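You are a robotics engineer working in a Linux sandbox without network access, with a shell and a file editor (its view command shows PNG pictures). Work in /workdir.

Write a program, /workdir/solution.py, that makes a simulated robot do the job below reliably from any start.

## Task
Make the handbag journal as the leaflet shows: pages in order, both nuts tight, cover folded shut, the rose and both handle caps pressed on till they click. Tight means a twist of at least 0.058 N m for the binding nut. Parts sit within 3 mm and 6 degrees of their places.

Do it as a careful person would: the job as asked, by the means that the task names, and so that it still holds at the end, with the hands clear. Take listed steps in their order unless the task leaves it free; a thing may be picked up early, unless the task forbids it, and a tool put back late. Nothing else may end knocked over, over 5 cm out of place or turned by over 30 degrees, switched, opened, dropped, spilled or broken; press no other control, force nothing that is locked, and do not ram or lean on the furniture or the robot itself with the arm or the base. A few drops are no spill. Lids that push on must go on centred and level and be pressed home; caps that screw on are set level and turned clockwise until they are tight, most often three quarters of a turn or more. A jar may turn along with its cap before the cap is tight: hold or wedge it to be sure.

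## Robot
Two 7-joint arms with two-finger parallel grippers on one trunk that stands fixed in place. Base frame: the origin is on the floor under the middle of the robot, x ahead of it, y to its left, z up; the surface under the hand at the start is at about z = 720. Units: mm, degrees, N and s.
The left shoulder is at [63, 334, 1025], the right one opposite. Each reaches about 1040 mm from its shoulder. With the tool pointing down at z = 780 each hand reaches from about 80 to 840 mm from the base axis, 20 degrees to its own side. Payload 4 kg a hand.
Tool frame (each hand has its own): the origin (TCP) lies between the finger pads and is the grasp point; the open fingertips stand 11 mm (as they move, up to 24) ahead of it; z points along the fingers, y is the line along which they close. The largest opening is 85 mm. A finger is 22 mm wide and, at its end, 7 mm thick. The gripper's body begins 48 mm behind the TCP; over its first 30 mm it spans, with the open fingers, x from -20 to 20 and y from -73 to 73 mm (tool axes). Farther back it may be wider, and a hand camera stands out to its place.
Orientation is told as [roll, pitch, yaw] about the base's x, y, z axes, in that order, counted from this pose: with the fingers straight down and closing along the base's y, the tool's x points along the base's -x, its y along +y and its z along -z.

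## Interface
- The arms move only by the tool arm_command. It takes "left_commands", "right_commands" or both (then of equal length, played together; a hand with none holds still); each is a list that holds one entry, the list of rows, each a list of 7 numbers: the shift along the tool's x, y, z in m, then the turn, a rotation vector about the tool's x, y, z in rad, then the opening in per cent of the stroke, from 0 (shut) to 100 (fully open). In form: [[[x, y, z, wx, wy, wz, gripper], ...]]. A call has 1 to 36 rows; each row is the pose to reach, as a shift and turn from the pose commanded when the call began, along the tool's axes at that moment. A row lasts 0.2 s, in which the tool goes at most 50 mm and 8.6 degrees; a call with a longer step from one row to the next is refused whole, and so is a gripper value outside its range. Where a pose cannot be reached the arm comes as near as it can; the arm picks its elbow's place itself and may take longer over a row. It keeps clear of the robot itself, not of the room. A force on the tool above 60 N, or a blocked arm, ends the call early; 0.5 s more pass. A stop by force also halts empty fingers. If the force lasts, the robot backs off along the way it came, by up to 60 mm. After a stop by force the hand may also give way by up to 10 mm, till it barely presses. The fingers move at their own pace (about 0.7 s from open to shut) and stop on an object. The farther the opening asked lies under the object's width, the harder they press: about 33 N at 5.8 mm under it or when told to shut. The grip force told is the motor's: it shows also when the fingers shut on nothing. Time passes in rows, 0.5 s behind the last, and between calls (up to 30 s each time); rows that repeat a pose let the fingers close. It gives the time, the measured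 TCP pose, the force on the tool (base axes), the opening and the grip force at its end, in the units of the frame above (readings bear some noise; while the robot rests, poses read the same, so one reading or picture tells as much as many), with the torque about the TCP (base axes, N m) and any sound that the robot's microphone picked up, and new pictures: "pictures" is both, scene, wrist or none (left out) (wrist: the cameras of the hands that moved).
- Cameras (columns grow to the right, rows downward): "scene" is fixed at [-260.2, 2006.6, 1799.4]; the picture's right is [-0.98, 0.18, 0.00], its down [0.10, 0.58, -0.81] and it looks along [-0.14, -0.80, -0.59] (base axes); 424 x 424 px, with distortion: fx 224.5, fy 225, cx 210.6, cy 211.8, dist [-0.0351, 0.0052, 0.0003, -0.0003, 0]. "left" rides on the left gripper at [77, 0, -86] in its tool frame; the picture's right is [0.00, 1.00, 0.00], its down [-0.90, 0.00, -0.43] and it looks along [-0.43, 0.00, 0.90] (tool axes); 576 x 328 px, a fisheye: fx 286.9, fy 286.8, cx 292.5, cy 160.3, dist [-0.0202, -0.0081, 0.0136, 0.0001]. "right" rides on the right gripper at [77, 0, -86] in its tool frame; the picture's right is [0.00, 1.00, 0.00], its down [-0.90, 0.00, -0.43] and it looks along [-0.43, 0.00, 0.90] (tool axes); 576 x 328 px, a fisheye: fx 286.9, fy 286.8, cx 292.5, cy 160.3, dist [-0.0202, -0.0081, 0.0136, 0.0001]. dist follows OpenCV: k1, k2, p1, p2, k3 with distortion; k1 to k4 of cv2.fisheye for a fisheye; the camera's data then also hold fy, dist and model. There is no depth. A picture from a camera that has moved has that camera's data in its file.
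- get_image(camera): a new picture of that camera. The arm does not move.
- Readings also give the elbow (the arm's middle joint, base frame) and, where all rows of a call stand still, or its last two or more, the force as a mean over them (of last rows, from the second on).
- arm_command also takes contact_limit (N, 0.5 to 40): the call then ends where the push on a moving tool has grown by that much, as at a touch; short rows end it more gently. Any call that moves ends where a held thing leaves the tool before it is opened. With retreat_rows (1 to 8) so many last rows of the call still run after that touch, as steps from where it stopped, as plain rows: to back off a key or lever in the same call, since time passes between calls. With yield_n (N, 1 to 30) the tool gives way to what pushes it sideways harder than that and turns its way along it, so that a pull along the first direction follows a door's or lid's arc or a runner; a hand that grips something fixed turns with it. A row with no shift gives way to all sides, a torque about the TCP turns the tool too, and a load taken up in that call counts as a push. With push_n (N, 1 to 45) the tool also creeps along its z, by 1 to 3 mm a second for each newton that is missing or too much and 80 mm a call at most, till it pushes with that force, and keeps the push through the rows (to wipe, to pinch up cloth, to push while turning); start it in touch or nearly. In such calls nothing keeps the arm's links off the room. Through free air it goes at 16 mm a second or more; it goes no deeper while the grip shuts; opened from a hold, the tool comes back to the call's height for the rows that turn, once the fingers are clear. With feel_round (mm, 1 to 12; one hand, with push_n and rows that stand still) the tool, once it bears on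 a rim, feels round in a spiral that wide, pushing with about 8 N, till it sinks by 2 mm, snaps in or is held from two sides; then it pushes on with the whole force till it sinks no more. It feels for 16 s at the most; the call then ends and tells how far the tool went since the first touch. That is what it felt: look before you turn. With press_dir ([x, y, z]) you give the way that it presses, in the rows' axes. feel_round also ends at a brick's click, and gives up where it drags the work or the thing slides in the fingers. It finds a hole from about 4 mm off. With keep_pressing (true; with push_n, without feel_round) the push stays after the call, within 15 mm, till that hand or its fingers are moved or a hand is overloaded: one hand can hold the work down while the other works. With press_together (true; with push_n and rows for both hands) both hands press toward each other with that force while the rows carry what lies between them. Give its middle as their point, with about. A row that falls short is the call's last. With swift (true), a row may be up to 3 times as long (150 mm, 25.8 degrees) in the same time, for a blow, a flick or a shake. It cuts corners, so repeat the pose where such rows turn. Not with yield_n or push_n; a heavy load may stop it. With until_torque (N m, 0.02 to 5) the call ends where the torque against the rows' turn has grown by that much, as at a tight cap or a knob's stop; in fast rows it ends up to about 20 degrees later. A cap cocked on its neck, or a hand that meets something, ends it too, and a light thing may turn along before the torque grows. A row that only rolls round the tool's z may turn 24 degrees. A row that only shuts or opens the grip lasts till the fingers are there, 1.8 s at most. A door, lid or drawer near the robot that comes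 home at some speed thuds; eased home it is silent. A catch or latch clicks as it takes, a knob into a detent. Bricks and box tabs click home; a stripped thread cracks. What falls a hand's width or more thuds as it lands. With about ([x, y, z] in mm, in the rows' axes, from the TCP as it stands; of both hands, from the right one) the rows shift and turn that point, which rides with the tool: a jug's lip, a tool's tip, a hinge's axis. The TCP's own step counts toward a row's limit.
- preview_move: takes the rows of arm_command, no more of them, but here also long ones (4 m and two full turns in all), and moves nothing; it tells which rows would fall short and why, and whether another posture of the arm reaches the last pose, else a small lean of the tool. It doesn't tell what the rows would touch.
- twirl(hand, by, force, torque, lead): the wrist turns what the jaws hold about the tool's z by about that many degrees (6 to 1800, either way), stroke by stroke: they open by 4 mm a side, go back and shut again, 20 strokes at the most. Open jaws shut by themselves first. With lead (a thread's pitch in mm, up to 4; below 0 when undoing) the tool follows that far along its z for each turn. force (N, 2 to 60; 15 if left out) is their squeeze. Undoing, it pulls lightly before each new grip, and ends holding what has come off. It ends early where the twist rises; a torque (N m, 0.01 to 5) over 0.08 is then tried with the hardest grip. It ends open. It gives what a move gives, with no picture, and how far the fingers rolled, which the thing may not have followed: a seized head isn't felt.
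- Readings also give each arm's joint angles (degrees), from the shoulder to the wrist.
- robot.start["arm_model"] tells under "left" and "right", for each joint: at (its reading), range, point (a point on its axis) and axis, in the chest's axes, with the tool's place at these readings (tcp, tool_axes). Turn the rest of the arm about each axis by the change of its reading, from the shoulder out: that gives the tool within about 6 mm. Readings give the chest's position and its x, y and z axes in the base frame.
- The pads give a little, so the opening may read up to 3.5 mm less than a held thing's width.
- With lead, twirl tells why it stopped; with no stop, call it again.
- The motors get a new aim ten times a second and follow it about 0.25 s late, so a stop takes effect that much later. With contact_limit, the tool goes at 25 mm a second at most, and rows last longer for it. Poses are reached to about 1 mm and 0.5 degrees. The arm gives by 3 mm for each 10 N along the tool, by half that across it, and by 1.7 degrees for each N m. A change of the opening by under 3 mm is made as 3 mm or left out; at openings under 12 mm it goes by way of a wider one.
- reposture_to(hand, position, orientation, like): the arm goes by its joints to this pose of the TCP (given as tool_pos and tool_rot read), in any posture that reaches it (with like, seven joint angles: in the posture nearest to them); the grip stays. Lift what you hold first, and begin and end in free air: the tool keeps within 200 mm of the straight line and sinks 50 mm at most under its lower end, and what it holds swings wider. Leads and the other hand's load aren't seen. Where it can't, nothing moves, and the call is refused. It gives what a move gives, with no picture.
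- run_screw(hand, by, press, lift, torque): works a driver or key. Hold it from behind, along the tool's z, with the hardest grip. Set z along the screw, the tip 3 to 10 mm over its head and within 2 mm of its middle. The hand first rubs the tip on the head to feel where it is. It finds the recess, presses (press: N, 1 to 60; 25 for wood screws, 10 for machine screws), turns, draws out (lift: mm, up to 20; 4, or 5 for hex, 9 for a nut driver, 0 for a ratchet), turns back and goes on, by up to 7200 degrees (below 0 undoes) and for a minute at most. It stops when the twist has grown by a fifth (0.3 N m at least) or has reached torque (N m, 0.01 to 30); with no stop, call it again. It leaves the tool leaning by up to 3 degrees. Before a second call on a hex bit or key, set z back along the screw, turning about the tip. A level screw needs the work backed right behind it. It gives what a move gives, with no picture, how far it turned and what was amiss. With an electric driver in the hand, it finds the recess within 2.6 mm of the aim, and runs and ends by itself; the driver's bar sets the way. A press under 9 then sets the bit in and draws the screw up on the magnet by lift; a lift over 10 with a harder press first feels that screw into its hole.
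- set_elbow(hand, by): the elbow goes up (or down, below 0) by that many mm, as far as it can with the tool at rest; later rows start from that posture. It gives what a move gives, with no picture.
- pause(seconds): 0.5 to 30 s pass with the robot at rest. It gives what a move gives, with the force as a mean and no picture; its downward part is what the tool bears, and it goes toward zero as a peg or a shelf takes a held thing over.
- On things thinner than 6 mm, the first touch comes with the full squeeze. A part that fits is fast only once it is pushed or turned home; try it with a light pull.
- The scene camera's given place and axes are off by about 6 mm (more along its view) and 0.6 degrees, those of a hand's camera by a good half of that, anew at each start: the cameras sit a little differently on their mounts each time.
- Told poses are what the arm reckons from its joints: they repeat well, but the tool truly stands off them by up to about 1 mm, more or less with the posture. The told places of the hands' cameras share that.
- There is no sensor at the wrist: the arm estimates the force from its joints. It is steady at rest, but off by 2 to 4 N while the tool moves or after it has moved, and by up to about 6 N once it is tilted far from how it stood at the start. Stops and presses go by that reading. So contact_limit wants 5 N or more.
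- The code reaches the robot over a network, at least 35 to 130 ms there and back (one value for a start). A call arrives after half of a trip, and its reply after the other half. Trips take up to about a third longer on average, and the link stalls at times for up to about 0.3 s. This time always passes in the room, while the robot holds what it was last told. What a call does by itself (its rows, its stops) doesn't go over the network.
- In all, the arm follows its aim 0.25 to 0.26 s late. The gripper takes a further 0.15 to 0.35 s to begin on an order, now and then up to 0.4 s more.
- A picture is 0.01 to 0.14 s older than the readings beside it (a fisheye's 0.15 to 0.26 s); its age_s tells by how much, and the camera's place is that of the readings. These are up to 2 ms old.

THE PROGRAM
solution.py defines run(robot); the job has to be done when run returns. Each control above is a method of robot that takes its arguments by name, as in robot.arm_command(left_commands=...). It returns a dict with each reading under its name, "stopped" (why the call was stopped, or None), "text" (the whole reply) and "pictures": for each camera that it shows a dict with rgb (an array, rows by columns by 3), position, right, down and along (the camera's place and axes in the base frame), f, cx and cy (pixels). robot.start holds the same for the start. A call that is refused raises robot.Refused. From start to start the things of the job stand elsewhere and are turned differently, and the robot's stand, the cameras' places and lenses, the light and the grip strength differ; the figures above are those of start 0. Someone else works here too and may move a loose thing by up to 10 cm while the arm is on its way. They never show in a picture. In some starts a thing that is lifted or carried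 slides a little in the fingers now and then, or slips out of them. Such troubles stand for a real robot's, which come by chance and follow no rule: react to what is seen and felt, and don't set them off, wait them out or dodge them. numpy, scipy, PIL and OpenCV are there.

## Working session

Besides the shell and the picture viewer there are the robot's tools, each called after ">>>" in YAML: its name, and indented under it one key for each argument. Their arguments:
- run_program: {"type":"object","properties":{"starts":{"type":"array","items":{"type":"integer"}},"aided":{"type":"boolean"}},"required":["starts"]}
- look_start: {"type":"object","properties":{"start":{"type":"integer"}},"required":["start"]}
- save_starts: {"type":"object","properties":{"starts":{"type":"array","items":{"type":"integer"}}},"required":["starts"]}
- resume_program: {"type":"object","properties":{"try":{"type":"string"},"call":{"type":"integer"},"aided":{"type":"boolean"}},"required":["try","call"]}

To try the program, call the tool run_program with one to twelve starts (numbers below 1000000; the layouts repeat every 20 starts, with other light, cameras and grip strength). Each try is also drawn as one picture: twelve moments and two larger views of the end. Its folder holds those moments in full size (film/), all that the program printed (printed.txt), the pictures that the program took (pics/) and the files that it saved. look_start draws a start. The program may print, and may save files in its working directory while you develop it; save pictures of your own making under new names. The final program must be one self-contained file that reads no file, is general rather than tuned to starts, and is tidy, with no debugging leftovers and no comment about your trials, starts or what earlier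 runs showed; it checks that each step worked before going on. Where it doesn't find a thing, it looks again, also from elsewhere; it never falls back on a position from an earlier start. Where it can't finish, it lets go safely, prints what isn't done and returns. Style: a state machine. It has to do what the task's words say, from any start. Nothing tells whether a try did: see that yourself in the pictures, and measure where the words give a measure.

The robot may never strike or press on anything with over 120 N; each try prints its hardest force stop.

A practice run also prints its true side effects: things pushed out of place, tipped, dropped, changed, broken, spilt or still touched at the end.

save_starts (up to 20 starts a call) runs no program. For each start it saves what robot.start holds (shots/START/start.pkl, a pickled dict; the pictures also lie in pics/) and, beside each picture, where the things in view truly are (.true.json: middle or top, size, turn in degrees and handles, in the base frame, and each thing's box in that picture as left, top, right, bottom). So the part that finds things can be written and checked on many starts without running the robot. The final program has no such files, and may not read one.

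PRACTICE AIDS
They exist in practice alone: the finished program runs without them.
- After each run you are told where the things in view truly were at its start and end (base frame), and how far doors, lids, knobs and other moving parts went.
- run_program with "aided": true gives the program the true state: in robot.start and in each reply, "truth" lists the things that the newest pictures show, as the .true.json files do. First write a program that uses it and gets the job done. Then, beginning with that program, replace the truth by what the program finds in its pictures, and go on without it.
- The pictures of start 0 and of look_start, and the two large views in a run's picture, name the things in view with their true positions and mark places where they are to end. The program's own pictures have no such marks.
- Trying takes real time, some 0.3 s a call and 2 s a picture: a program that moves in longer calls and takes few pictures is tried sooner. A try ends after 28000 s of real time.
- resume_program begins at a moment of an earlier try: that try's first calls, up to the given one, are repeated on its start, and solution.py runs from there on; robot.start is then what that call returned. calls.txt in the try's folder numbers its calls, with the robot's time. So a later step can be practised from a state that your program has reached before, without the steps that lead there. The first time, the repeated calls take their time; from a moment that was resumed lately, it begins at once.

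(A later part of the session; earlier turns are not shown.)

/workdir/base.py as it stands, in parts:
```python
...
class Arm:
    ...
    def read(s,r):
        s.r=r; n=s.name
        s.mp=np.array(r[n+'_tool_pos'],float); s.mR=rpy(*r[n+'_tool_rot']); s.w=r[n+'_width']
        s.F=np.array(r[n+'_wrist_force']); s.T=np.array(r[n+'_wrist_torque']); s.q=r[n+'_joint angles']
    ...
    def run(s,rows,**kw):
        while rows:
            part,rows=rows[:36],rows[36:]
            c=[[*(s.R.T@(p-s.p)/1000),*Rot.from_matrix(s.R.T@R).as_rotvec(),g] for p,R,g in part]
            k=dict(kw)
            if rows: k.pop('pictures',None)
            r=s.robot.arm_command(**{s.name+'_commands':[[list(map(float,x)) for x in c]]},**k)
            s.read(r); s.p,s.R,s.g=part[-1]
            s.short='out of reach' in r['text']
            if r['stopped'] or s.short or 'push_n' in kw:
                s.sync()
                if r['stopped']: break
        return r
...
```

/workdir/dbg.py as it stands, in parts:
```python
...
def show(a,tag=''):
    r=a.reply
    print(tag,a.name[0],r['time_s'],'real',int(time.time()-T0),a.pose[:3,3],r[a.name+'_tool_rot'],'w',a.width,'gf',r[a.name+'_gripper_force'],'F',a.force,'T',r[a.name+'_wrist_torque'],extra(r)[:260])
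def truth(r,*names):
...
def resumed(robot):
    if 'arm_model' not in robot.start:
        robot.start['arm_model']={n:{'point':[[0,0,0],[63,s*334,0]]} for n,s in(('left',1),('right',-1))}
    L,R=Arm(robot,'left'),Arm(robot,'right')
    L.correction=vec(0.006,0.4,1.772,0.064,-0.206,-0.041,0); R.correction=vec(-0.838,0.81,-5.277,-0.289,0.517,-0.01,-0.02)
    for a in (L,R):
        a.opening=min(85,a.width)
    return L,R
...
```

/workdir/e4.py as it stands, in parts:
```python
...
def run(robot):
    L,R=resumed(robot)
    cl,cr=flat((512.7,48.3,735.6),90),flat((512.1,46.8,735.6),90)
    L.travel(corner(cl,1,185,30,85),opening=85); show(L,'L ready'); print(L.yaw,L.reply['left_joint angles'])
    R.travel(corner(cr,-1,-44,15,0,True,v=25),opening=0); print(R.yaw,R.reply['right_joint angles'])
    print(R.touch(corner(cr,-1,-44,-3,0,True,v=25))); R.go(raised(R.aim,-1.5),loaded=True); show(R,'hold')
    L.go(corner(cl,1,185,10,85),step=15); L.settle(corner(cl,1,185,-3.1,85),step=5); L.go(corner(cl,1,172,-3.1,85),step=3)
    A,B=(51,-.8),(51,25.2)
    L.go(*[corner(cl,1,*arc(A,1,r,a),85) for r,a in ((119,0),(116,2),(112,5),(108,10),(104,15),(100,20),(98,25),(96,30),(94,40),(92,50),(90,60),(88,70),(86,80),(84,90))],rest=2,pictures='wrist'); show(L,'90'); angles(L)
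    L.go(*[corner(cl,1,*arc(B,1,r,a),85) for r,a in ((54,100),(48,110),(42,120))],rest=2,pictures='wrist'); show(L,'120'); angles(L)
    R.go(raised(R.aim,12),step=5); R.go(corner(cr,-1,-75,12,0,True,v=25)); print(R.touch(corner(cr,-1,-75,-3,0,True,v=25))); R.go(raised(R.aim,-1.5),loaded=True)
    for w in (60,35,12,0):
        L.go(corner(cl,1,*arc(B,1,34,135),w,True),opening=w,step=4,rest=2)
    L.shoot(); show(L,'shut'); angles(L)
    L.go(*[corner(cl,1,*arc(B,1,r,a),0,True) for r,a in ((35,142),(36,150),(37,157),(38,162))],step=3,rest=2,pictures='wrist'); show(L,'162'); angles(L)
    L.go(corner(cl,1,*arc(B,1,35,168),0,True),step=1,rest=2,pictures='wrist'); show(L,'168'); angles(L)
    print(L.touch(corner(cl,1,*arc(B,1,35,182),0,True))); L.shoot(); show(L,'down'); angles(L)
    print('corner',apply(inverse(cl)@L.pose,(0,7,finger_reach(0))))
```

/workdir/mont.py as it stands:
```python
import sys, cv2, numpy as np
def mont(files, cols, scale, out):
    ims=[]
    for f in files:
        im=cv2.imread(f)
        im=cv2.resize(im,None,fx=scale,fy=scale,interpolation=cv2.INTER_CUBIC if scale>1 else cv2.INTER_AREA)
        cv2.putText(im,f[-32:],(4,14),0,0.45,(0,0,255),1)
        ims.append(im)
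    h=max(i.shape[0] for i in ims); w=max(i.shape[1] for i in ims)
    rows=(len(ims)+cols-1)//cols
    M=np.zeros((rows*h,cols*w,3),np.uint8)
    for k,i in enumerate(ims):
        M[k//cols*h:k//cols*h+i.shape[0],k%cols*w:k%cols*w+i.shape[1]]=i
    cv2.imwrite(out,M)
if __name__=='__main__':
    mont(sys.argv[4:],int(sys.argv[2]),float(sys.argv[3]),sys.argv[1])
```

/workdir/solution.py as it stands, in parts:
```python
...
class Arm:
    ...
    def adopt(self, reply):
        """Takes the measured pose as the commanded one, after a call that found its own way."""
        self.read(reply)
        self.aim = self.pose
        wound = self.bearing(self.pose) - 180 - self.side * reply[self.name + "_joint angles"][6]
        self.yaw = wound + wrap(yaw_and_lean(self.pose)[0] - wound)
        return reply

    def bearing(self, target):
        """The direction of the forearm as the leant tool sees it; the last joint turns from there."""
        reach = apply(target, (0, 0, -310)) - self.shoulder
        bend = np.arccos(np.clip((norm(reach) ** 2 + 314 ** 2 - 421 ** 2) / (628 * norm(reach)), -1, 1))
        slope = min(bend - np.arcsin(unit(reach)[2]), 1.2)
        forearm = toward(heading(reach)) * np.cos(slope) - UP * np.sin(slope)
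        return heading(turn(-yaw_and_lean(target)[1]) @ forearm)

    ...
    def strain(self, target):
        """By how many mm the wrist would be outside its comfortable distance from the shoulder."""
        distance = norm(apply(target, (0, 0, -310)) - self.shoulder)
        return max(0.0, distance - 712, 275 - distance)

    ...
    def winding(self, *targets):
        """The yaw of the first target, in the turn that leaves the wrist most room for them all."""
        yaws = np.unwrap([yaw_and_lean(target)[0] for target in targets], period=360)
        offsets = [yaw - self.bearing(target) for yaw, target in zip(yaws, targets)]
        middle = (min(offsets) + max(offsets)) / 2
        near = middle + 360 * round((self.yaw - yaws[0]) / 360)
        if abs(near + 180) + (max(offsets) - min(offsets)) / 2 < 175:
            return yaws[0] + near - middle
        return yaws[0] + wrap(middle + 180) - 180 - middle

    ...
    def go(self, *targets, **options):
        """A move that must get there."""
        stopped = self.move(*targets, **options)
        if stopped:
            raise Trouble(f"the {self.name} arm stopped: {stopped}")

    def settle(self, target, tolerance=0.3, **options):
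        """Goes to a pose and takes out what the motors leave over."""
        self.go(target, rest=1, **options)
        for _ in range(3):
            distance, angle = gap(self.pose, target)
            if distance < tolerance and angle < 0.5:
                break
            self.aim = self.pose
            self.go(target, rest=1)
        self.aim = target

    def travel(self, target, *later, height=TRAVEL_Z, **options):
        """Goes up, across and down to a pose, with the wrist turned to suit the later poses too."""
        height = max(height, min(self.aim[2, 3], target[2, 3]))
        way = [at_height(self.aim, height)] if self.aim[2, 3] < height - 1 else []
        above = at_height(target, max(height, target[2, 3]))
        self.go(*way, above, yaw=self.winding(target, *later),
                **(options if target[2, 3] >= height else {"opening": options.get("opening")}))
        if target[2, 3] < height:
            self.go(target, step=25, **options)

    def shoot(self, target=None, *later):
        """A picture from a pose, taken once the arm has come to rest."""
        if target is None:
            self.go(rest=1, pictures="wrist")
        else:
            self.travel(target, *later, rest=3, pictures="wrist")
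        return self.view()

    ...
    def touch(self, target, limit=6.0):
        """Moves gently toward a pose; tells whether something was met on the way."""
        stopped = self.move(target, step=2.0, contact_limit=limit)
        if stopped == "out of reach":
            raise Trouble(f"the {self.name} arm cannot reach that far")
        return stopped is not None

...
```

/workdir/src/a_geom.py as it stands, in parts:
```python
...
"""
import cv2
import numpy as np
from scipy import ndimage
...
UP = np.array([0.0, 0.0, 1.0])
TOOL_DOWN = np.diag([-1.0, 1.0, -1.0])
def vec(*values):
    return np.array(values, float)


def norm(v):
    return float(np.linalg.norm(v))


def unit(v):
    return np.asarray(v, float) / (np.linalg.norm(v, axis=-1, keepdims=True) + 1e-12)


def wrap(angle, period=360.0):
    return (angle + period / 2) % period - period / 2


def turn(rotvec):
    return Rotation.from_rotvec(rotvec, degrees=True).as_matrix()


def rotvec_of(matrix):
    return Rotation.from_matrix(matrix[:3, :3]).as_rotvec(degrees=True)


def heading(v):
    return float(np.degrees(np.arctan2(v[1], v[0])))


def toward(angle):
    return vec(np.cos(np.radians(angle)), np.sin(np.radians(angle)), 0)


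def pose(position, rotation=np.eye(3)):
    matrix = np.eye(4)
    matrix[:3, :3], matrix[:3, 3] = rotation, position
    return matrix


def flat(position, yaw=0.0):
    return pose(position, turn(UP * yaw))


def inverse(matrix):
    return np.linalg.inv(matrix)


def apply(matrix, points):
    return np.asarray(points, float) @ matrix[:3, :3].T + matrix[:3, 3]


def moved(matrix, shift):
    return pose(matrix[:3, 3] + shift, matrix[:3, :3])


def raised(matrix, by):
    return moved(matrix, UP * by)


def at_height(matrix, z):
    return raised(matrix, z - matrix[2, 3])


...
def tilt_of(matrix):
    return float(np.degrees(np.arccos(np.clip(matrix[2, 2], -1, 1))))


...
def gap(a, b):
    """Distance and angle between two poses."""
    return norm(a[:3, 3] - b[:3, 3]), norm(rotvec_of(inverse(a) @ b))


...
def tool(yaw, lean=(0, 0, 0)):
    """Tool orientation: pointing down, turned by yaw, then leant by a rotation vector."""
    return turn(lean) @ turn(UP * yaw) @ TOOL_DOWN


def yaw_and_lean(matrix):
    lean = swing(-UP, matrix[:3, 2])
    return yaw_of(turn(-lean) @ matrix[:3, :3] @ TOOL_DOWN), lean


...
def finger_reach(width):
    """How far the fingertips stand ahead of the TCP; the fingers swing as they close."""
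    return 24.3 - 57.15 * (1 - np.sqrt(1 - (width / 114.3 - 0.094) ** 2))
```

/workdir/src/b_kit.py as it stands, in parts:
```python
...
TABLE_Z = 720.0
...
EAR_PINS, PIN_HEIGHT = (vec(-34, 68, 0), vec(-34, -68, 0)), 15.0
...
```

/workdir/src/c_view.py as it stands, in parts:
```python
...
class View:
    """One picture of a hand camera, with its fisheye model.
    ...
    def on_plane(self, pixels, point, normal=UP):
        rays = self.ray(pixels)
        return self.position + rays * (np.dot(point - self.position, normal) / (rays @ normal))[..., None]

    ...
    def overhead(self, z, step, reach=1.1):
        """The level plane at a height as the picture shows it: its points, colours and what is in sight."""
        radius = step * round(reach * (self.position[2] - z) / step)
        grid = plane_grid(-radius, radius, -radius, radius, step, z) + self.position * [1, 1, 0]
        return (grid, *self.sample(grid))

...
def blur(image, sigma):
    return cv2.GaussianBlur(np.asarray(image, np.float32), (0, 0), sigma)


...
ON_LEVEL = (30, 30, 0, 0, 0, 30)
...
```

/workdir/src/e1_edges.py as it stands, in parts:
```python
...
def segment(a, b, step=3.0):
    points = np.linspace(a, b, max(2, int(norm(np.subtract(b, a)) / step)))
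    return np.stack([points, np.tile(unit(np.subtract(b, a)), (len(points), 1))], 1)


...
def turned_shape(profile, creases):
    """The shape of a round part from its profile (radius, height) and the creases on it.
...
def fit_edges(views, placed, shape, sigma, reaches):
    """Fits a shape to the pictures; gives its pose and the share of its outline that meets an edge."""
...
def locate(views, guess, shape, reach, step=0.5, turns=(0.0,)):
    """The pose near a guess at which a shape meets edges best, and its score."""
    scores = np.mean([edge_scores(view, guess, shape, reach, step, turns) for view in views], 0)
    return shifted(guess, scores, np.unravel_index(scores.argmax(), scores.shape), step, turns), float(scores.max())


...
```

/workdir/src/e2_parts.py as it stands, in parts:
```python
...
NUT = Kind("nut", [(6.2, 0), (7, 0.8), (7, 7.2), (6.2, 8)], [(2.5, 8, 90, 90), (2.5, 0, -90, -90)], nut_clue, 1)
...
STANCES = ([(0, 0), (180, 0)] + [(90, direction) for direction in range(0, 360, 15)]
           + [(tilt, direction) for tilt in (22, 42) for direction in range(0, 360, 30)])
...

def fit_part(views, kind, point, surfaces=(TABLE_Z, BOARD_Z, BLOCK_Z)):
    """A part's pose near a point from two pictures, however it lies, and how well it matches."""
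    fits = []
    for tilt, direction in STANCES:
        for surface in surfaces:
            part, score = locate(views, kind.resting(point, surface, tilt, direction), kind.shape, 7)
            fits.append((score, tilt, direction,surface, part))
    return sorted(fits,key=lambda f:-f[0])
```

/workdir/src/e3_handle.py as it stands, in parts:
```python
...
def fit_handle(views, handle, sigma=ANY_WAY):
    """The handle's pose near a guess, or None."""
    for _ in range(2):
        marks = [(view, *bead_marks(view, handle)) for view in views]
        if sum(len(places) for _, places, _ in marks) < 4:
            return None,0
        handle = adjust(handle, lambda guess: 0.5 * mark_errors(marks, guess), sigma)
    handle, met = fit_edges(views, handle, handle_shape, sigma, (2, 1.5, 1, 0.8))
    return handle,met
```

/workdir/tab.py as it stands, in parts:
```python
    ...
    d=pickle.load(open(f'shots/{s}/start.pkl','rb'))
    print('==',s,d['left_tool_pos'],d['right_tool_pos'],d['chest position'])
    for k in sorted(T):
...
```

View /workdir/view/a.png

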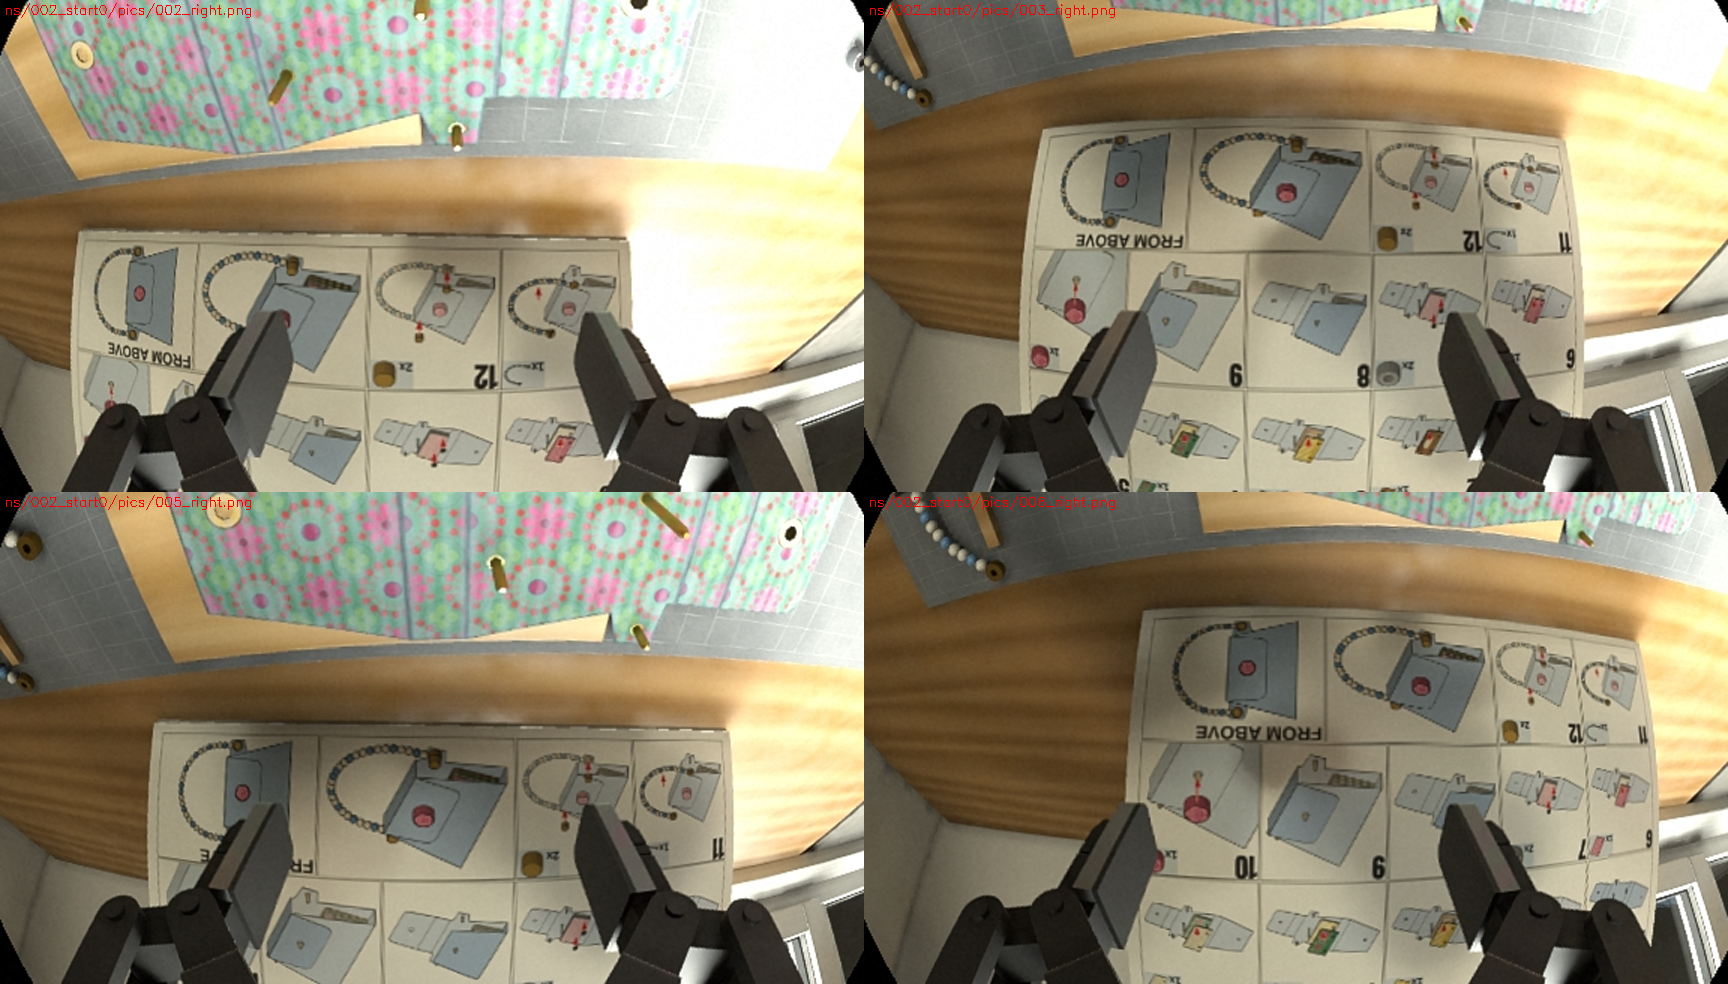

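```bash
cd /workdir; ls runs/017_start6/pics/*.png | tail -32 | xargs -n1 basename | tr '\n' ' '; echo; ls runs/016_start6/pics/*.png | tail -24 | xargs -n1 basename | tr '\n' ' '; grep -n "rose foot\|press\|touch" runs/016_start6/printed.txt | cut -c1-220
```

```text
231_right.png 233_scene.png 234_right.png 235_scene.png 236_right.png 237_scene.png 241_right.png 242_scene.png 244_right.png 245_scene.png 246_right.png 247_scene.png 248_left.png 249_scene.png 258_left.png 267_left.png 275_left.png 276_scene.png 280_left.png 281_scene.png 
216_scene.png 219_left.png 220_scene.png 227_right.png 228_right.png 229_scene.png 230_right.png 231_scene.png 235_right.png 236_scene.png 238_right.png 239_scene.png 240_right.png 241_scene.png 242_left.png 243_scene.png 252_left.png 261_left.png 271_left.png 272_scene.png 276_left.png 277_scene.png 27:rose foot [-21.3   -0.05  29.  ]
28:touch l 347.9 real 406 [512.2  27.3 791.1] [0.7, -3.6, -90.3] w 23.9 gf 32.4 F [-0.8  0.2  0.6] T [0.06, -0.11, 0.19] stopped in row 9 (left hand): the force on the tool changed by as much as was asked; the commanded 
29:press l 348.9 real 411 [512.4  27.3 791.1] [0.8, -3.6, -90.3] w 23.9 gf 33.3 F [-1.5  0.6  3.7] T [0.07, -0.11, 0.17] 
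30:rose foot [-21.3   -0.29  29.  ]
31:press l 349.9 real 416 [512.6  27.3 791. ] [0.8, -3.6, -90.3] w 23.9 gf 32.4 F [-2.   1.   5.4] T [0.1, -0.09, 0.18] 
32:rose foot [-21.3   -0.49  28.9 ]
33:press l 350.9 real 421 [512.7  27.3 791. ] [0.8, -3.6, -90.3] w 23.9 gf 32.7 F [-2.5  1.5  7.2] T [0.09, -0.07, 0.18] 
34:rose foot [-21.3   -0.59  28.9 ]
35:press l 351.9 real 426 [512.8  27.2 790.8] [0.8, -3.6, -90.3] w 23.9 gf 32.6 F [-3.   3.2 10.7] T [0.12, -0.06, 0.18] 
36:rose foot [-21.4   -0.69  28.7 ]
37:press l 352.9 real 431 [512.9  27.1 790.7] [0.8, -3.6, -90.4] w 23.9 gf 33.2 F [-4.1  2.6 12.5] T [0.12, -0.04, 0.17] 
38:rose foot [-21.5   -0.79  28.6 ]
39:press l 353.9 real 437 [513.1  27.  790.7] [0.8, -3.6, -90.3] w 23.9 gf 33.0 F [-5.   3.2 15.9] T [0.17, -0.01, 0.19] 
40:rose foot [-21.6   -0.99  28.6 ]
41:press l 354.9 real 442 [513.2  26.9 790.6] [1.0, -3.7, -90.3] w 23.9 gf 32.7 F [-4.3  2.8 17. ] T [0.14, -0.02, 0.2] 
42:rose foot [-21.75  -1.18  28.5 ]
43:press l 355.9 real 449 [513.4  26.4 790.7] [1.0, -3.7, -90.3] w 23.9 gf 32.4 F [-5.3  3.6 20.4] T [0.14, 0.0, 0.18] 
44:rose foot [-22.25  -1.38  28.6 ]
```

```bash
cd /workdir; python3 mont.py view/a.png 2 1.7 runs/016_start6/pics/{240_right,242_left,261_left,276_left}.png runs/017_start6/pics/{244_right,267_left}.png
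```

```text
(no output)
```

View /workdir/view/a.png

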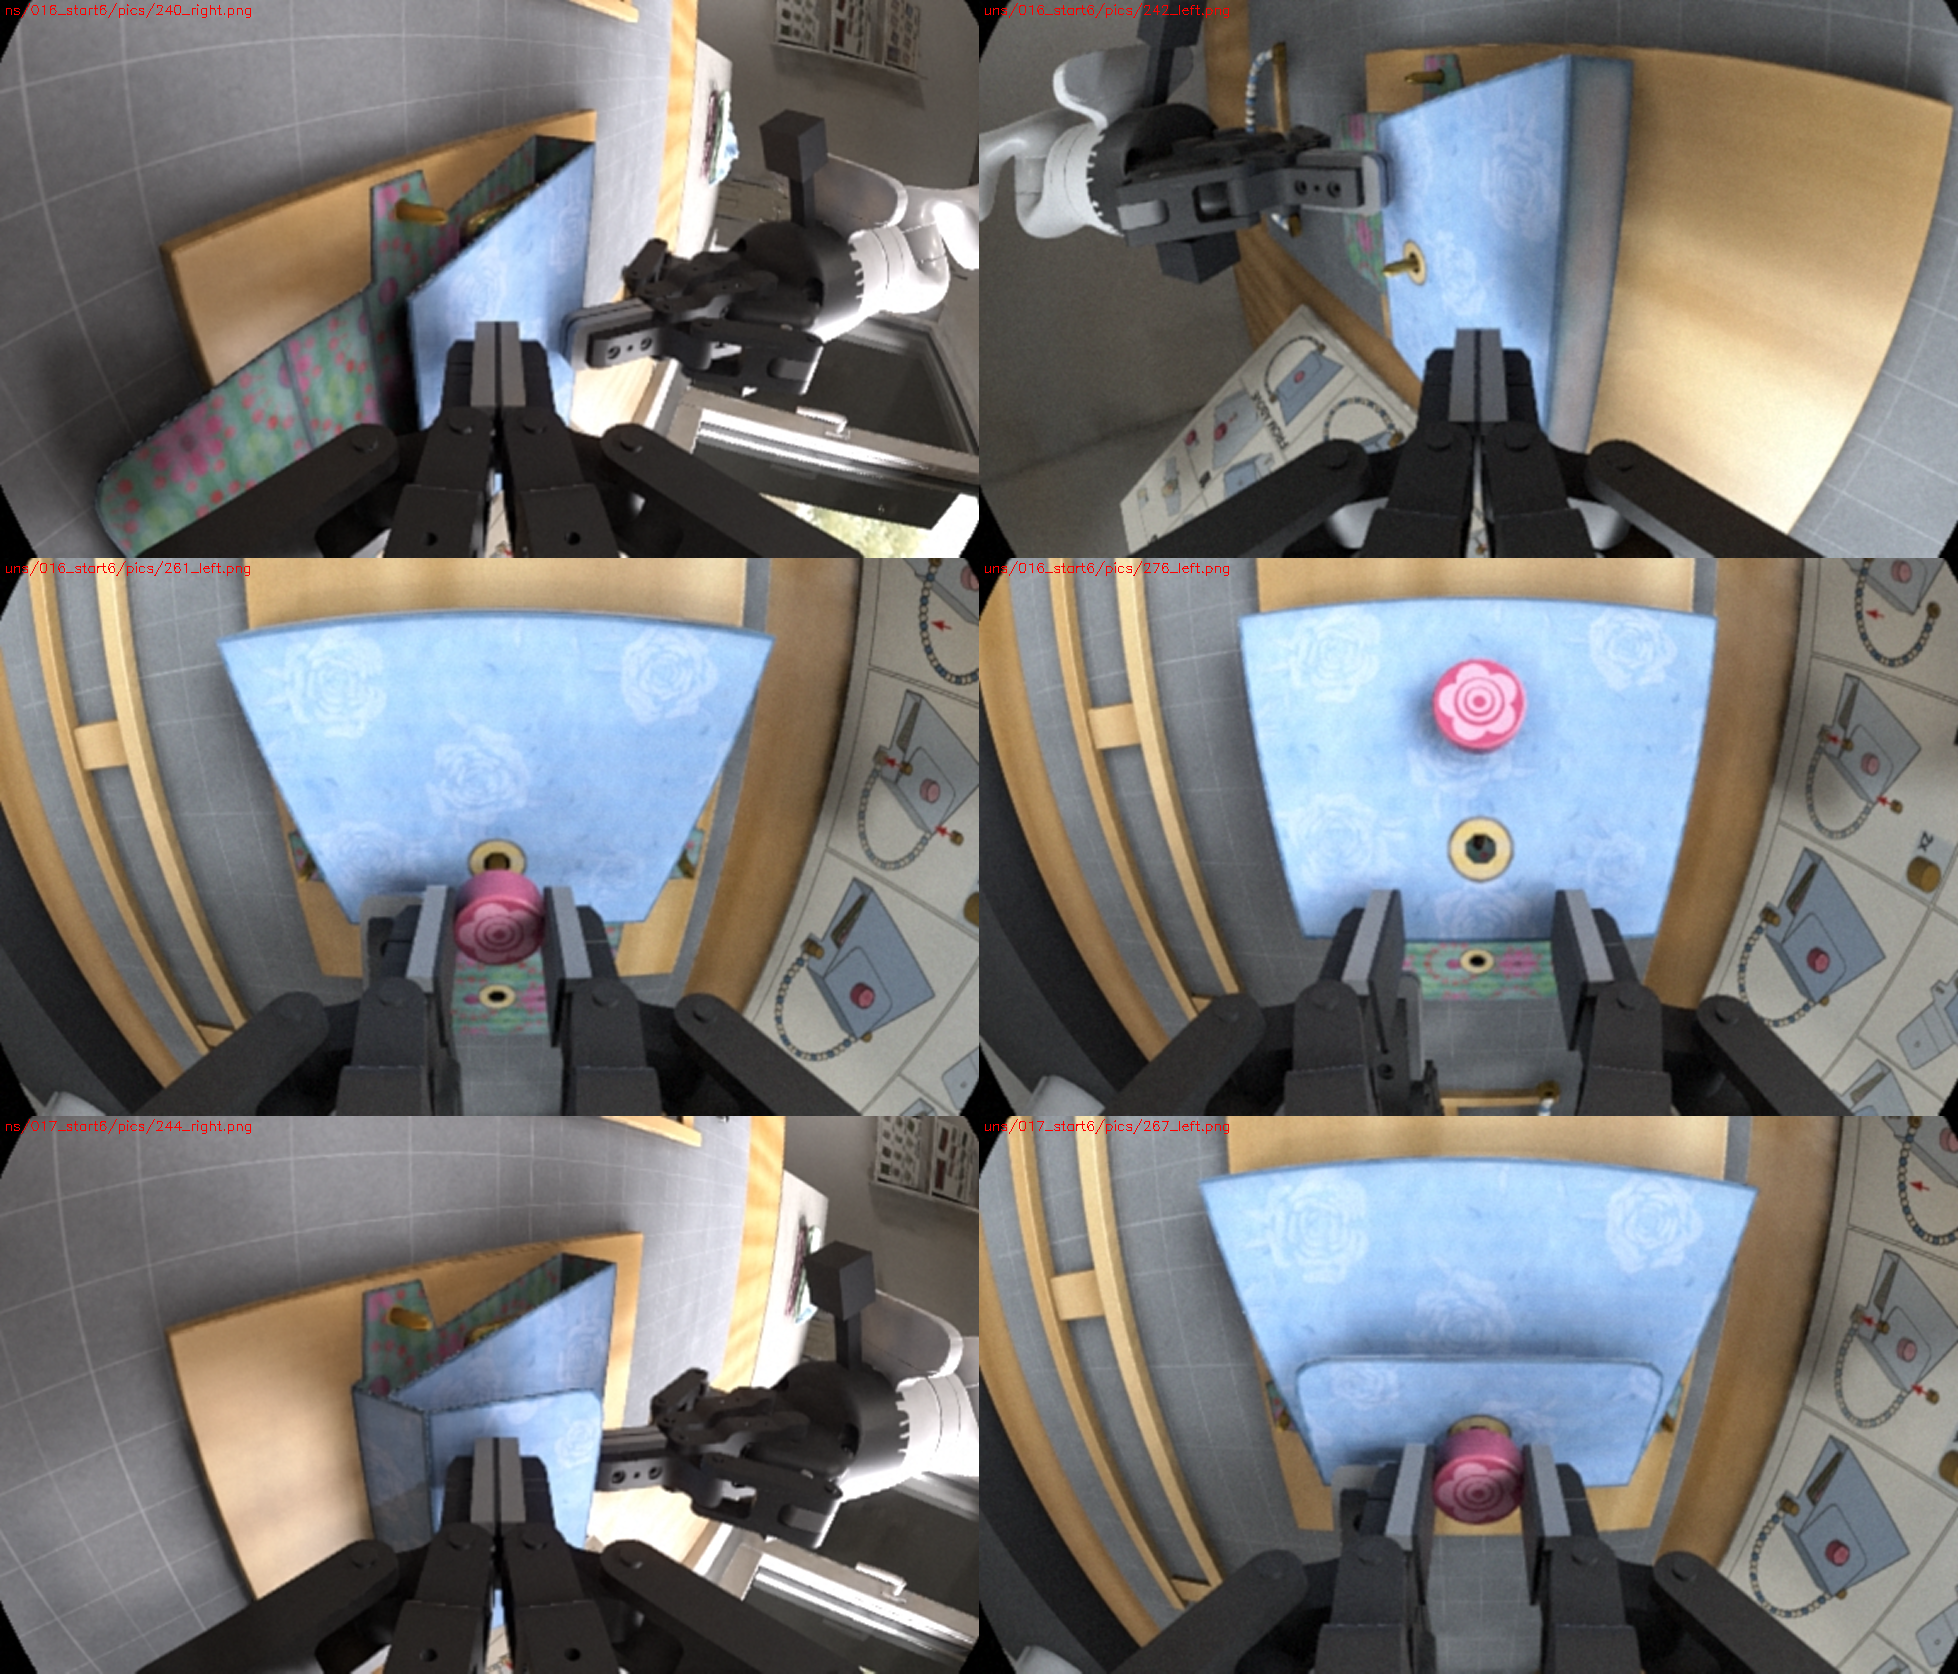

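```bash
cd /workdir; cp -r src src_ctx3; python3 - <<'E'
import re
s=open('src/a_geom.py').read()
s=s.replace('import cv2\n','from collections import Counter\nfrom enum import Enum\n\nimport cv2\n')
open('src/a_geom.py','w').write(s)

s=open('src/e3_handle.py').read()
s=s.replace("            return None,0\n","            return None\n").replace("    return handle,met\n","    return handle if met > 0.7 else None\n")
s=s.rstrip('\n')+'''


EAR_EDGES = np.concatenate([segment((*a, 0) * vec(1, side, 1), (*b, 0) * vec(1, side, 1), 1.0) for side in (1, -1)
                            for a, b in (((-20.3, 66.3), (-23.2, 75.5)), ((-25, 76.5), (-42, 76.5)),
                                         ((-43.6, 75.5), (-44.7, 64.3)))])
PIN_SHAPE = turned_shape([(2.5, 6), (2.5, PIN_HEIGHT - 2.5), (1.4, PIN_HEIGHT)], [(1.4, PIN_HEIGHT, 90, 90)])


def bag_shape(eye):
    """What shows of the back panel once the cover is folded: its two ears and their pins."""
    return np.concatenate([EAR_EDGES] + [PIN_SHAPE(eye - pin)[::2] + [pin, 0 * UP] for pin in EAR_PINS])


def fit_bag(view, bag, reach=8.0):
    """The folded bag's pose near a guess, or None."""
    bag, _ = locate([view], bag, bag_shape, reach, 0.5, np.arange(-reach / 2, reach / 2 + 0.1, 0.4))
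    bag, met = fit_edges([view], bag, bag_shape, ON_LEVEL, (1.0, 0.7))
    return bag if met > 0.5 else None

'''
open('src/e3_handle.py','w').write(s)

s=open('src/e2_parts.py').read()
s=s[:s.index('def fit_part')]+'''def fit_part(views, kind, point):
    """A part's pose near a point of the first picture, however it lies, and how well it matches."""
    pixel = views[0].pixel(point)

    def match(stance, middle, reach):
        return locate(views, pose(middle, turn(toward(stance[1] + 90) * stance[0])) @ pose(-UP * kind.height / 2),
                      kind.shape, reach)

    def best(fits):
        return max(fits, key=lambda fit: fit[1] + 0.06 * (tilt_of(fit[0]) < 1))

    part, _ = best(match((0, 0), views[0].on_plane(pixel, UP * z), 6) for z in np.arange(724, 770, 2.0))
    part, _ = best(match(stance, kind.middle(part) + UP * rise, 3) for stance in STANCES for rise in (-2, 0, 2))
    if kind is NUT and tilt_of(part) > 90:
        part = part @ pose(UP * kind.height, turn((180, 0, 0)))
    sigma = (5, 5, 3, 0, 0, 0) if tilt_of(part) < 1 else (5, 5, 3, 5, 5, 5)
    part, _ = fit_edges(views, part, kind.shape, sigma, (1.2, 0.8))
    return part, locate(views, part, kind.shape, 0.5)[1]


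def height_on_post(view, kind, post, heights):
    """The height over a post's base at which a picture shows a part's foot, or None if the part is not there."""
    scores = [locate([view], pose(post + UP * z), kind.shape, 0.5)[1] for z in heights]
    return heights[np.argmax(scores)] if max(scores) > 0.3 else None


def clutter(view, z):
    """Where a level plane shows edges, or is out of sight: its points, and a value from 0 to 1 for each."""
    grid, colours, seen = view.overhead(z, 1.0, 0.8)
    slopes = np.linalg.norm(np.gradient(blur(np.log(colours + 20), 1.5), axis=(0, 1)), axis=(0, 3))
    return grid, np.where(seen, np.clip(slopes / 0.08 - 0.4, 0, 1), 0.3)

'''
open('src/e2_parts.py','w').write(s)
E
cat > src/f_arm.py <<'E'
# ---------------------------------------------------------------- the arms

class Trouble(Exception):
    """A step did not go as it should; back names an earlier state that has to be done again."""

    def __init__(self, message, back=None):
        super().__init__(message)
        self.back = back


TRAVEL_Z = 815.0
STROKE = 85.0
ALL_YAWS = np.arange(0, 360, 15.0)
HAND_HULL = np.array([(102, y, z) for y in (-25, 25) for z in (-70, -110)]
                     + [(x, y, -48) for x in (-20, 20) for y in (-73, 73)]
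                     + [55 * toward(angle) + UP * z for angle in ALL_YAWS for z in (-130, -310)])


class Arm:
    """One arm: its measured pose, the pose last commanded, its camera and what it holds."""

    def __init__(self, robot, name):
        self.robot, self.name = robot, name
        self.side = 1 if name == "left" else -1
        self.shoulder = (np.array(robot.start["chest position"])
                         + robot.start["arm_model"][name]["point"][1])
        self.correction = np.zeros(7)
        self.cover = None        # the cover's pose as this arm measures it
        self.fence = np.inf      # x of the leaflet's foot
        self.held = None         # a held thing's pose in the tool frame
        self.origin = None       # the tool pose in which it was picked up
        self.pressing = False    # the fingers hold the cover down
        self.clicked = False
        self.opening = STROKE
        self.adopt(robot.start)

    def read(self, reply):
        self.reply = reply
        angles = Rotation.from_euler("xyz", reply[self.name + "_tool_rot"], degrees=True)
        self.pose = pose(reply[self.name + "_tool_pos"], angles.as_matrix() @ TOOL_DOWN)
        self.width = reply[self.name + "_width"]
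        self.joints = reply[self.name + "_joint angles"]
        self.clicked |= "click" in reply.get("text", "")

    def adopt(self, reply):
        """Takes the measured pose as the commanded one, after a call that found its own way."""
        self.read(reply)
        self.aim = self.pose
        wound = self.bearing(self.pose) - 180 - self.side * self.joints[6]
        self.yaw = wound + wrap(yaw_and_lean(self.pose)[0] - wound)

    def view(self):
        return View(self.reply["pictures"][self.name], self.correction, self.width)

    def load(self):
        """Where the held thing is."""
        return self.pose @ self.held

    def putting(self, place):
        """The tool pose that brings the held thing to a place."""
        return place @ inverse(self.held)

    # -- which poses suit the arm

    def bearing(self, target):
        """The direction of the forearm as the leant tool sees it; the last joint turns from there."""
        reach = apply(target, (0, 0, -310)) - self.shoulder
        bend = np.arccos(np.clip((norm(reach) ** 2 + 314 ** 2 - 421 ** 2) / (628 * norm(reach)), -1, 1))
        slope = min(bend - np.arcsin(unit(reach)[2]), 1.2)
        forearm = toward(heading(reach)) * np.cos(slope) - UP * np.sin(slope)
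        return heading(turn(-yaw_and_lean(target)[1]) @ forearm)

    def strain(self, target):
        """By how many mm the wrist would be outside its comfortable distance from the shoulder."""
        distance = norm(apply(target, (0, 0, -310)) - self.shoulder)
        return max(0.0, distance - 712, 275 - distance)

    def awkward(self, target):
        """A cost for strain, for a wrist near its stop and for a hand near the leaflet."""
        x, _, z = apply(target, HAND_HULL).T
        room = abs(wrap(yaw_and_lean(target)[0] - self.bearing(target)))
        return self.strain(target) + 2 * max(0, 30 - room) + max(0, (x - 0.36 * (z - TABLE_Z)).max() - self.fence)

    def effort(self, target):
        return self.awkward(target) + norm(yaw_and_lean(target)[1]) / 4 + abs(self.winding(target) - self.yaw) / 40

    def eased(self, target, point):
        """The pose, leant about a point as little as brings it into comfortable reach."""
        axis = unit(np.cross(UP, point - self.shoulder))
        for angle in sorted(range(-45, 46, 2), key=abs):
            if self.strain(target) == 0:
                break
            leant = pose(point, turn(axis * angle)) @ moved(target, -point)
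            if self.strain(leant) == 0:
                return leant
        return target

    def winding(self, *targets):
        """The yaw of the first target, in the turn that leaves the wrist most room for them all."""
        yaws = np.unwrap([yaw_and_lean(target)[0] for target in targets], period=360)
        offsets = np.unwrap([yaw - self.bearing(target) for yaw, target in zip(yaws, targets)], period=360)
        middle = (offsets.min() + offsets.max()) / 2
        return yaws[0] + wrap(middle + 180) - 180 - middle

    # -- moves

    def play(self, rows, loaded=False, **options):
        """Runs rows (pose, yaw in full turns); gives why they stopped early, or None.

        loaded says that the tool presses on something and so stands off its commanded pose.
        """
        while rows:
            batch, rows = rows[:36], rows[36:]
            steps = [inverse(self.aim) @ row for row, _ in batch]
            commands = [[*map(float, s[:3, 3] / 1000), *map(float, np.radians(rotvec_of(s))),
                         self.opening / STROKE * 100] for s in steps]
            extra = {k: v for k, v in options.items() if not (rows and k == "pictures")}
            reply = self.robot.arm_command(**{self.name + "_commands": [commands]}, **extra)
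            self.read(reply)
            self.aim, self.yaw = batch[-1]
            stopped = reply["stopped"] or ("out of reach" if "out of reach" in reply["text"] else None)
            distance, angle = gap(self.aim, self.pose)
            if stopped or not loaded and (distance > 2 or angle > 1):
                self.adopt(reply)
            if stopped:
                return stopped
        return None

    def move(self, *targets, opening=None, step=45.0, yaw=None, rest=0, **options):
        """Goes through the targets in straight lines; yaw names the last one's yaw in full turns."""
        if opening is not None:
            self.opening = float(np.clip(opening, 0, STROKE))
        rows = []
        position, (_, lean), angle = self.aim[:3, 3], yaw_and_lean(self.aim), self.yaw
        for target in targets:
            new_angle, new_lean = yaw_and_lean(target)
            near = angle if yaw is None or target is not targets[-1] else yaw
            new_angle = near + wrap(new_angle - near)
            count = int(np.ceil(max(norm(target[:3, 3] - position) / step, 1,
                                    np.hypot(new_angle - angle, 1.3 * norm(new_lean - lean)) / 7.5)))
            for k in np.arange(1, count + 1) / count:
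                row_angle = angle + k * (new_angle - angle)
                rows.append((pose(position + k * (target[:3, 3] - position),
                                  tool(row_angle, lean + k * (new_lean - lean))), row_angle))
            position, lean, angle = target[:3, 3], new_lean, new_angle
        return self.play(rows + (rows[-1:] or [(self.aim, self.yaw)]) * rest, **options)

    def go(self, *targets, **options):
        """A move that must get there."""
        stopped = self.move(*targets, **options)
        if stopped:
            raise Trouble(f"the {self.name} arm stopped: {stopped}")

    def roll(self, by, **options):
        """Turns the upright tool about its axis in the fastest rows; clockwise is below 0."""
        angles = np.linspace(0, by, int(np.ceil(abs(by) / 23.5)) + 1)[1:]
        return self.play([(self.aim @ flat((0, 0, 0), -angle), self.yaw + angle) for angle in angles], **options)

    def settle(self, target, **options):
        """Goes to a pose and takes out what the motors leave over."""
        self.go(target, rest=1, **options)
        for _ in range(3):
            distance, angle = gap(self.pose, target)
            if distance < 0.3 and angle < 0.4:
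                break
            self.aim = self.pose
            self.go(target, rest=1)

    def travel(self, target, *later, height=TRAVEL_Z, opening=None, step=45.0, **options):
        """Goes up, across and down to a pose, with the wrist turned to suit the later poses too."""
        height = max(height, min(self.aim[2, 3], target[2, 3]))
        if self.aim[2, 3] < height - 1:
            self.go(at_height(self.aim, height), step=20)
        self.pressing = False
        above = at_height(target, max(height, target[2, 3]))
        low = target[2, 3] < height
        self.go(above, yaw=self.winding(target, *later), opening=opening, step=step, **({} if low else options))
        if low:
            self.go(target, step=20, **options)

    def shoot(self, target=None, *later, **options):
        """A picture from a pose, taken once the arm has come to rest."""
        if target is None:
            self.go(rest=1, pictures="wrist")
        else:
            self.travel(target, *later, rest=3, pictures="wrist", **options)
        return self.view()

    def look(self, point, height, yaws=ALL_YAWS, aside=0.2):
        """A picture of a point from a height over it, with the camera aside by a share of that height."""
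        poses = [self.eased(pose(point + UP * (height - 86) + toward(yaw) * (77 - aside * height), tool(yaw)), point)
                 for yaw in yaws]
        return self.shoot(min(poses, key=self.effort), opening=STROKE)

    def grip(self, opening):
        self.move(opening=opening, rest=1, loaded=True)

    def touch(self, target):
        """Moves gently toward a pose; tells whether something was met on the way."""
        stopped = self.move(target, step=2.0, contact_limit=6.0)
        if stopped and "force" not in stopped and "blocked" not in stopped:
            raise Trouble(f"the {self.name} arm stopped: {stopped}")
        return stopped is not None

    def push(self, force, rows=10, **options):
        """Presses straight down with a force."""
        self.move(rest=rows, push_n=force, press_dir=[float(c) for c in -self.aim[2, :3]], **options)
        self.adopt(self.reply)

    def pick(self, thing, grasp, width, squeeze, clear, slack):
        """Takes a thing of a width from a height clear over its grasp; the floor may be slack higher than thought."""
        advance = finger_reach(width) - finger_reach(self.opening)
        self.settle(raised(grasp, clear), step=20)
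        if self.touch(raised(grasp, -advance)):
            if self.pose[2, 3] + advance > grasp[2, 3] + slack:
                raise Trouble("the fingers met something before they were round the part")
            grasp = at_height(grasp, self.pose[2, 3] + advance + 0.4)
        self.settle(grasp)
        self.grip(squeeze)
        if not width - 3.5 < self.width < width + 2 or self.width < squeeze + 0.5:
            raise Trouble("the fingers did not close on the part")
        self.held, self.origin = inverse(self.pose) @ thing, self.pose

    def release(self, by=10.0, rise=45.0):
        self.held = None
        self.grip(self.width + by)
        self.go(raised(self.aim, rise), step=12)

    def withdraw(self):
        """After trouble: puts back what is still held, and lifts the hand clear."""
        self.adopt(self.reply)
        if self.held is not None and self.width > self.opening + 0.5:
            self.travel(raised(self.origin, 12), height=max(self.aim[2, 3] + 10, 800), step=25)
            self.touch(self.origin)
        if self.held is not None or self.aim[2, 3] < TRAVEL_Z and not self.pressing:
            self.release(6)

    def park(self):
        if self.side * self.aim[1, 3] < 480 or self.aim[2, 3] < 880:
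            yaw = np.clip(self.yaw, -280, -80)
            self.travel(pose((400, 520 * self.side, 900), tool(yaw)), height=860, opening=STROKE)

    def straighten(self):
        """Brings the arm into its usual posture, with the elbow over the line to the hand."""
        if self.joints[1] < 0 or abs(self.joints[2]) > 100:
            target = pose((450, self.pose[1, 3], max(1000, self.pose[2, 3] - 50)), tool(-90))
            azimuth = heading(target[:3, 3] - self.shoulder)
            self.adopt(self.robot.reposture_to(
                hand=self.name, position=[float(c) for c in target[:3, 3]], orientation=[0, 0, -90],
                like=[-self.side * azimuth, 35, 0, 95, 0, 50, self.side * (azimuth - 90)]))

E
python3 - <<'E'
import pickle
for s in range(20):
    d=pickle.load(open(f'/workdir/shots/{s}/start.pkl','rb'))
    print(s,d['left_tool_pos'],d['left_joint angles'],d['right_tool_pos'],d['right_joint angles'])
print(d.keys()); print(d['arm_model']['left']['range'])
E
grep -h "left_joint\|^\[" runs/009_start6/printed.txt | head -5; grep -h "^left\|^right" runs/00[89]_start6/printed.txt | head
```

```text
0 [461.4, 425.0, 1068.3] [35.8, 25.0, 74.7, 87.6, -24.1, 85.7, -140.7] [452.3, -83.4, 1050.3] [17.5, 23.1, -22.2, 78.4, 8.7, 80.1, 140.4]
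1 [384.7, 579.0, 1021.8] [-30.3, 15.2, 9.6, 93.4, -2.6, 71.6, -139.6] [376.0, 2.3, 1039.1] [44.5, 21.3, -2.7, 81.3, 1.0, 77.4, 132.9]
2 [418.4, 189.6, 1071.0] [-9.4, 14.0, -39.3, 89.2, 8.9, 80.0, 149.4] [518.8, -161.8, 1017.5] [-3.9, 31.4, -40.9, 77.2, 20.4, 78.8, 143.3]
3 [481.5, 401.8, 1068.7] [34.3, 24.9, 67.8, 84.7, -23.0, 85.6, -146.7] [454.3, -72.4, 1072.9] [23.0, 23.0, -15.8, 73.4, 6.1, 84.3, 141.8]
4 [512.4, 342.8, 1053.2] [27.4, 23.0, 44.2, 81.8, -16.1, 81.6, -163.2] [457.3, -48.1, 987.3] [23.9, 28.2, -17.8, 81.9, 8.8, 71.2, 137.4]
5 [486.2, 243.9, 1048.8] [-24.2, 26.5, -55.3, 83.6, 21.8, 81.1, 148.5] [534.5, -100.3, 1009.7] [8.7, 35.0, -31.9, 69.7, 17.9, 80.0, 141.1]
6 [533.0, 427.3, 968.1] [12.0, 30.1, 37.7, 86.4, -19.1, 70.0, -151.5] [450.9, -89.2, 1054.1] [15.1, 22.9, -25.0, 78.5, 9.6, 80.7, 140.0]
7 [513.0, 176.5, 1043.9] [-5.1, 28.8, -39.8, 75.6, 18.1, 82.0, 146.4] [486.1, -242.6, 1024.0] [-23.2, 27.2, -53.4, 86.9, 22.2, 77.1, 147.8]
8 [478.6, 257.0, 995.9] [-19.2, 23.9, -41.7, 92.5, 16.6, 70.0, 154.3] [505.4, -199.1, 1022.6] [-14.8, 31.1, -51.9, 81.3, 24.5, 79.4, 142.4]
9 [501.7, 375.5, 984.0] [32.8, 29.7, 60.1, 92.9, -26.7, 73.1, -148.0] [532.7, -106.4, 1006.9] [7.2, 34.9, -33.3, 70.9, 18.6, 79.5, 141.0]
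10 [508.1, 450.6, 982.6] [9.4, 26.6, 37.3, 88.7, -16.8, 70.3, -149.3] [454.9, -69.5, 1039.2] [23.3, 24.1, -15.6, 78.1, 6.5, 78.7, 141.1]
11 [476.9, 260.3, 1068.1] [-24.9, 22.6, -51.0, 82.8, 17.5, 82.8, 153.9] [529.1, -123.7, 978.7] [3.9, 35.0, -34.8, 76.9, 19.9, 74.2, 140.8]
12 [510.5, 394.1, 1034.6] [30.5, 29.1, 62.7, 84.4, -25.9, 82.1, -147.3] [446.1, -112.8, 1072.7] [11.4, 20.4, -26.3, 78.8, 8.9, 82.9, 142.5]
13 [536.3, 538.1, 1036.2] [-0.3, 33.4, 43.5, 69.5, -22.3, 85.3, -139.3] [376.3, -1.1, 974.7] [46.0, 23.6, 0.0, 90.1, 0.0, 66.3, 134.1]
14 [423.1, 462.9, 1068.5] [-1.9, 10.7, 22.6, 91.0, -4.2, 79.1, -155.0] [376.0, -4.0, 1043.2] [45.3, 20.4, -0.7, 81.8, 0.3, 77.7, 134.0]
15 [498.0, 380.1, 1022.4] [-48.6, 38.6, -75.9, 85.7, 37.5, 84.6, 152.5] [534.6, -95.9, 1010.8] [9.2, 35.3, -32.1, 68.9, 18.2, 80.5, 140.6]
16 [473.9, 266.3, 1009.1] [138.5, -49.2, 83.7, 94.7, 48.8, 91.6, 123.8] [448.9, -101.4, 1054.5] [14.4, 21.7, -23.8, 80.0, 8.7, 80.3, 141.8]
17 [506.0, 369.9, 1020.7] [20.9, 22.6, 38.4, 87.1, -14.3, 75.3, -161.1] [442.8, -123.7, 1060.7] [2.3, 21.5, -38.1, 82.0, 13.3, 81.0, 139.5]
18 [521.9, 372.6, 969.4] [21.1, 28.0, 40.4, 90.3, -19.1, 68.8, -157.0] [528.6, -126.6, 992.8] [2.6, 34.6, -37.0, 75.4, 20.5, 76.5, 140.7]
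19 [521.0, 428.1, 1064.4] [19.8, 27.5, 53.2, 76.4, -21.7, 86.4, -148.6] [531.3, -113.6, 1011.1] [6.2, 34.2, -33.6, 71.4, 18.4, 79.7, 141.6]
dict_keys(['stopped', 'text', 'time_s', 'left_tool_pos', 'left_tool_rot', 'left_wrist_force', 'left_wrist_torque', 'left_width', 'left_gripper_force', 'left_joint angles', 'left_elbow', 'right_tool_pos', 'right_tool_rot', 'right_wrist_force', 'right_wrist_torque', 'right_width', 'right_gripper_force', 'right_joint angles', 'right_elbow', 'chest position', 'chest axes', 'pictures', 'arm_model'])
[[-175.0, 175.0], [-126.0, 126.0], [-175.0, 175.0], [2.0, 145.0], [-175.0, 175.0], [-117.0, 117.0], [-175.0, 175.0]]
left [-0.086, -0.052, 1.475, -0.079, -0.176, -0.042, 0.127] ([512.77, 48.48, 735.6], 89.96, 0.08) [13.9, 42.8, -25.2, 96.1, 23.8, 46.4, -9.7]
right [-0.956, 0.893, -5.908, -0.219, 0.553, -0.023, 0.174] ([511.99, 47.04, 735.6], 90.0, 0.07) [47.4, 51.3, 5.3, 71.1, -4.9, 57.7, -41.7]
left [0.006, 0.4, 1.772, 0.064, -0.206, -0.041, -0.004] ([512.84, 48.49, 735.6], 89.94, 0.06) [14.9, 42.5, -23.6, 96.1, 22.4, 46.0, -8.6]
right [-0.838, 0.81, -5.277, -0.289, 0.517, -0.01, -0.022] ([512.11, 46.77, 735.6], 89.97, 0.04) [47.4, 51.2, 5.5, 71.3, -5.1, 57.7, -41.2]
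```

```bash
cd /workdir; grep -n "hidden\|lambda" t[5-7].py | head -20; grep -n "parameters\|click" runs/*/printed.txt | head -5; sed -n 1,12p runs/011_start6/printed.txt | cut -c1-600
```

```text
t6.py:7:        h,sc=spot_handle(v,lambda g:under_cover(cover,g))
left yaw -50.099999999999994 want -65.28895639831359
right yaw -180.10000000000002 want -175.01301421151038
twirl 0 l 275.4 [478.   88.  779.7] [-0.5, -0.5, 129.9] w 21.1 gf 0.0 F [-1.6  0.8  0.1] T [-0.09, -0.33, -0.14] fingers rolled: 360.0|strokes: 3

Traceback (most recent call last):
  File "solution.py", line 682, in run
    a.look(); ptruth(a.reply,'nut'); print([ (t['centre'],t['yaw']) for t in truth(a.reply,'journal cover') if t['name']=='journal cover'])
    ~~~~~~^^
```

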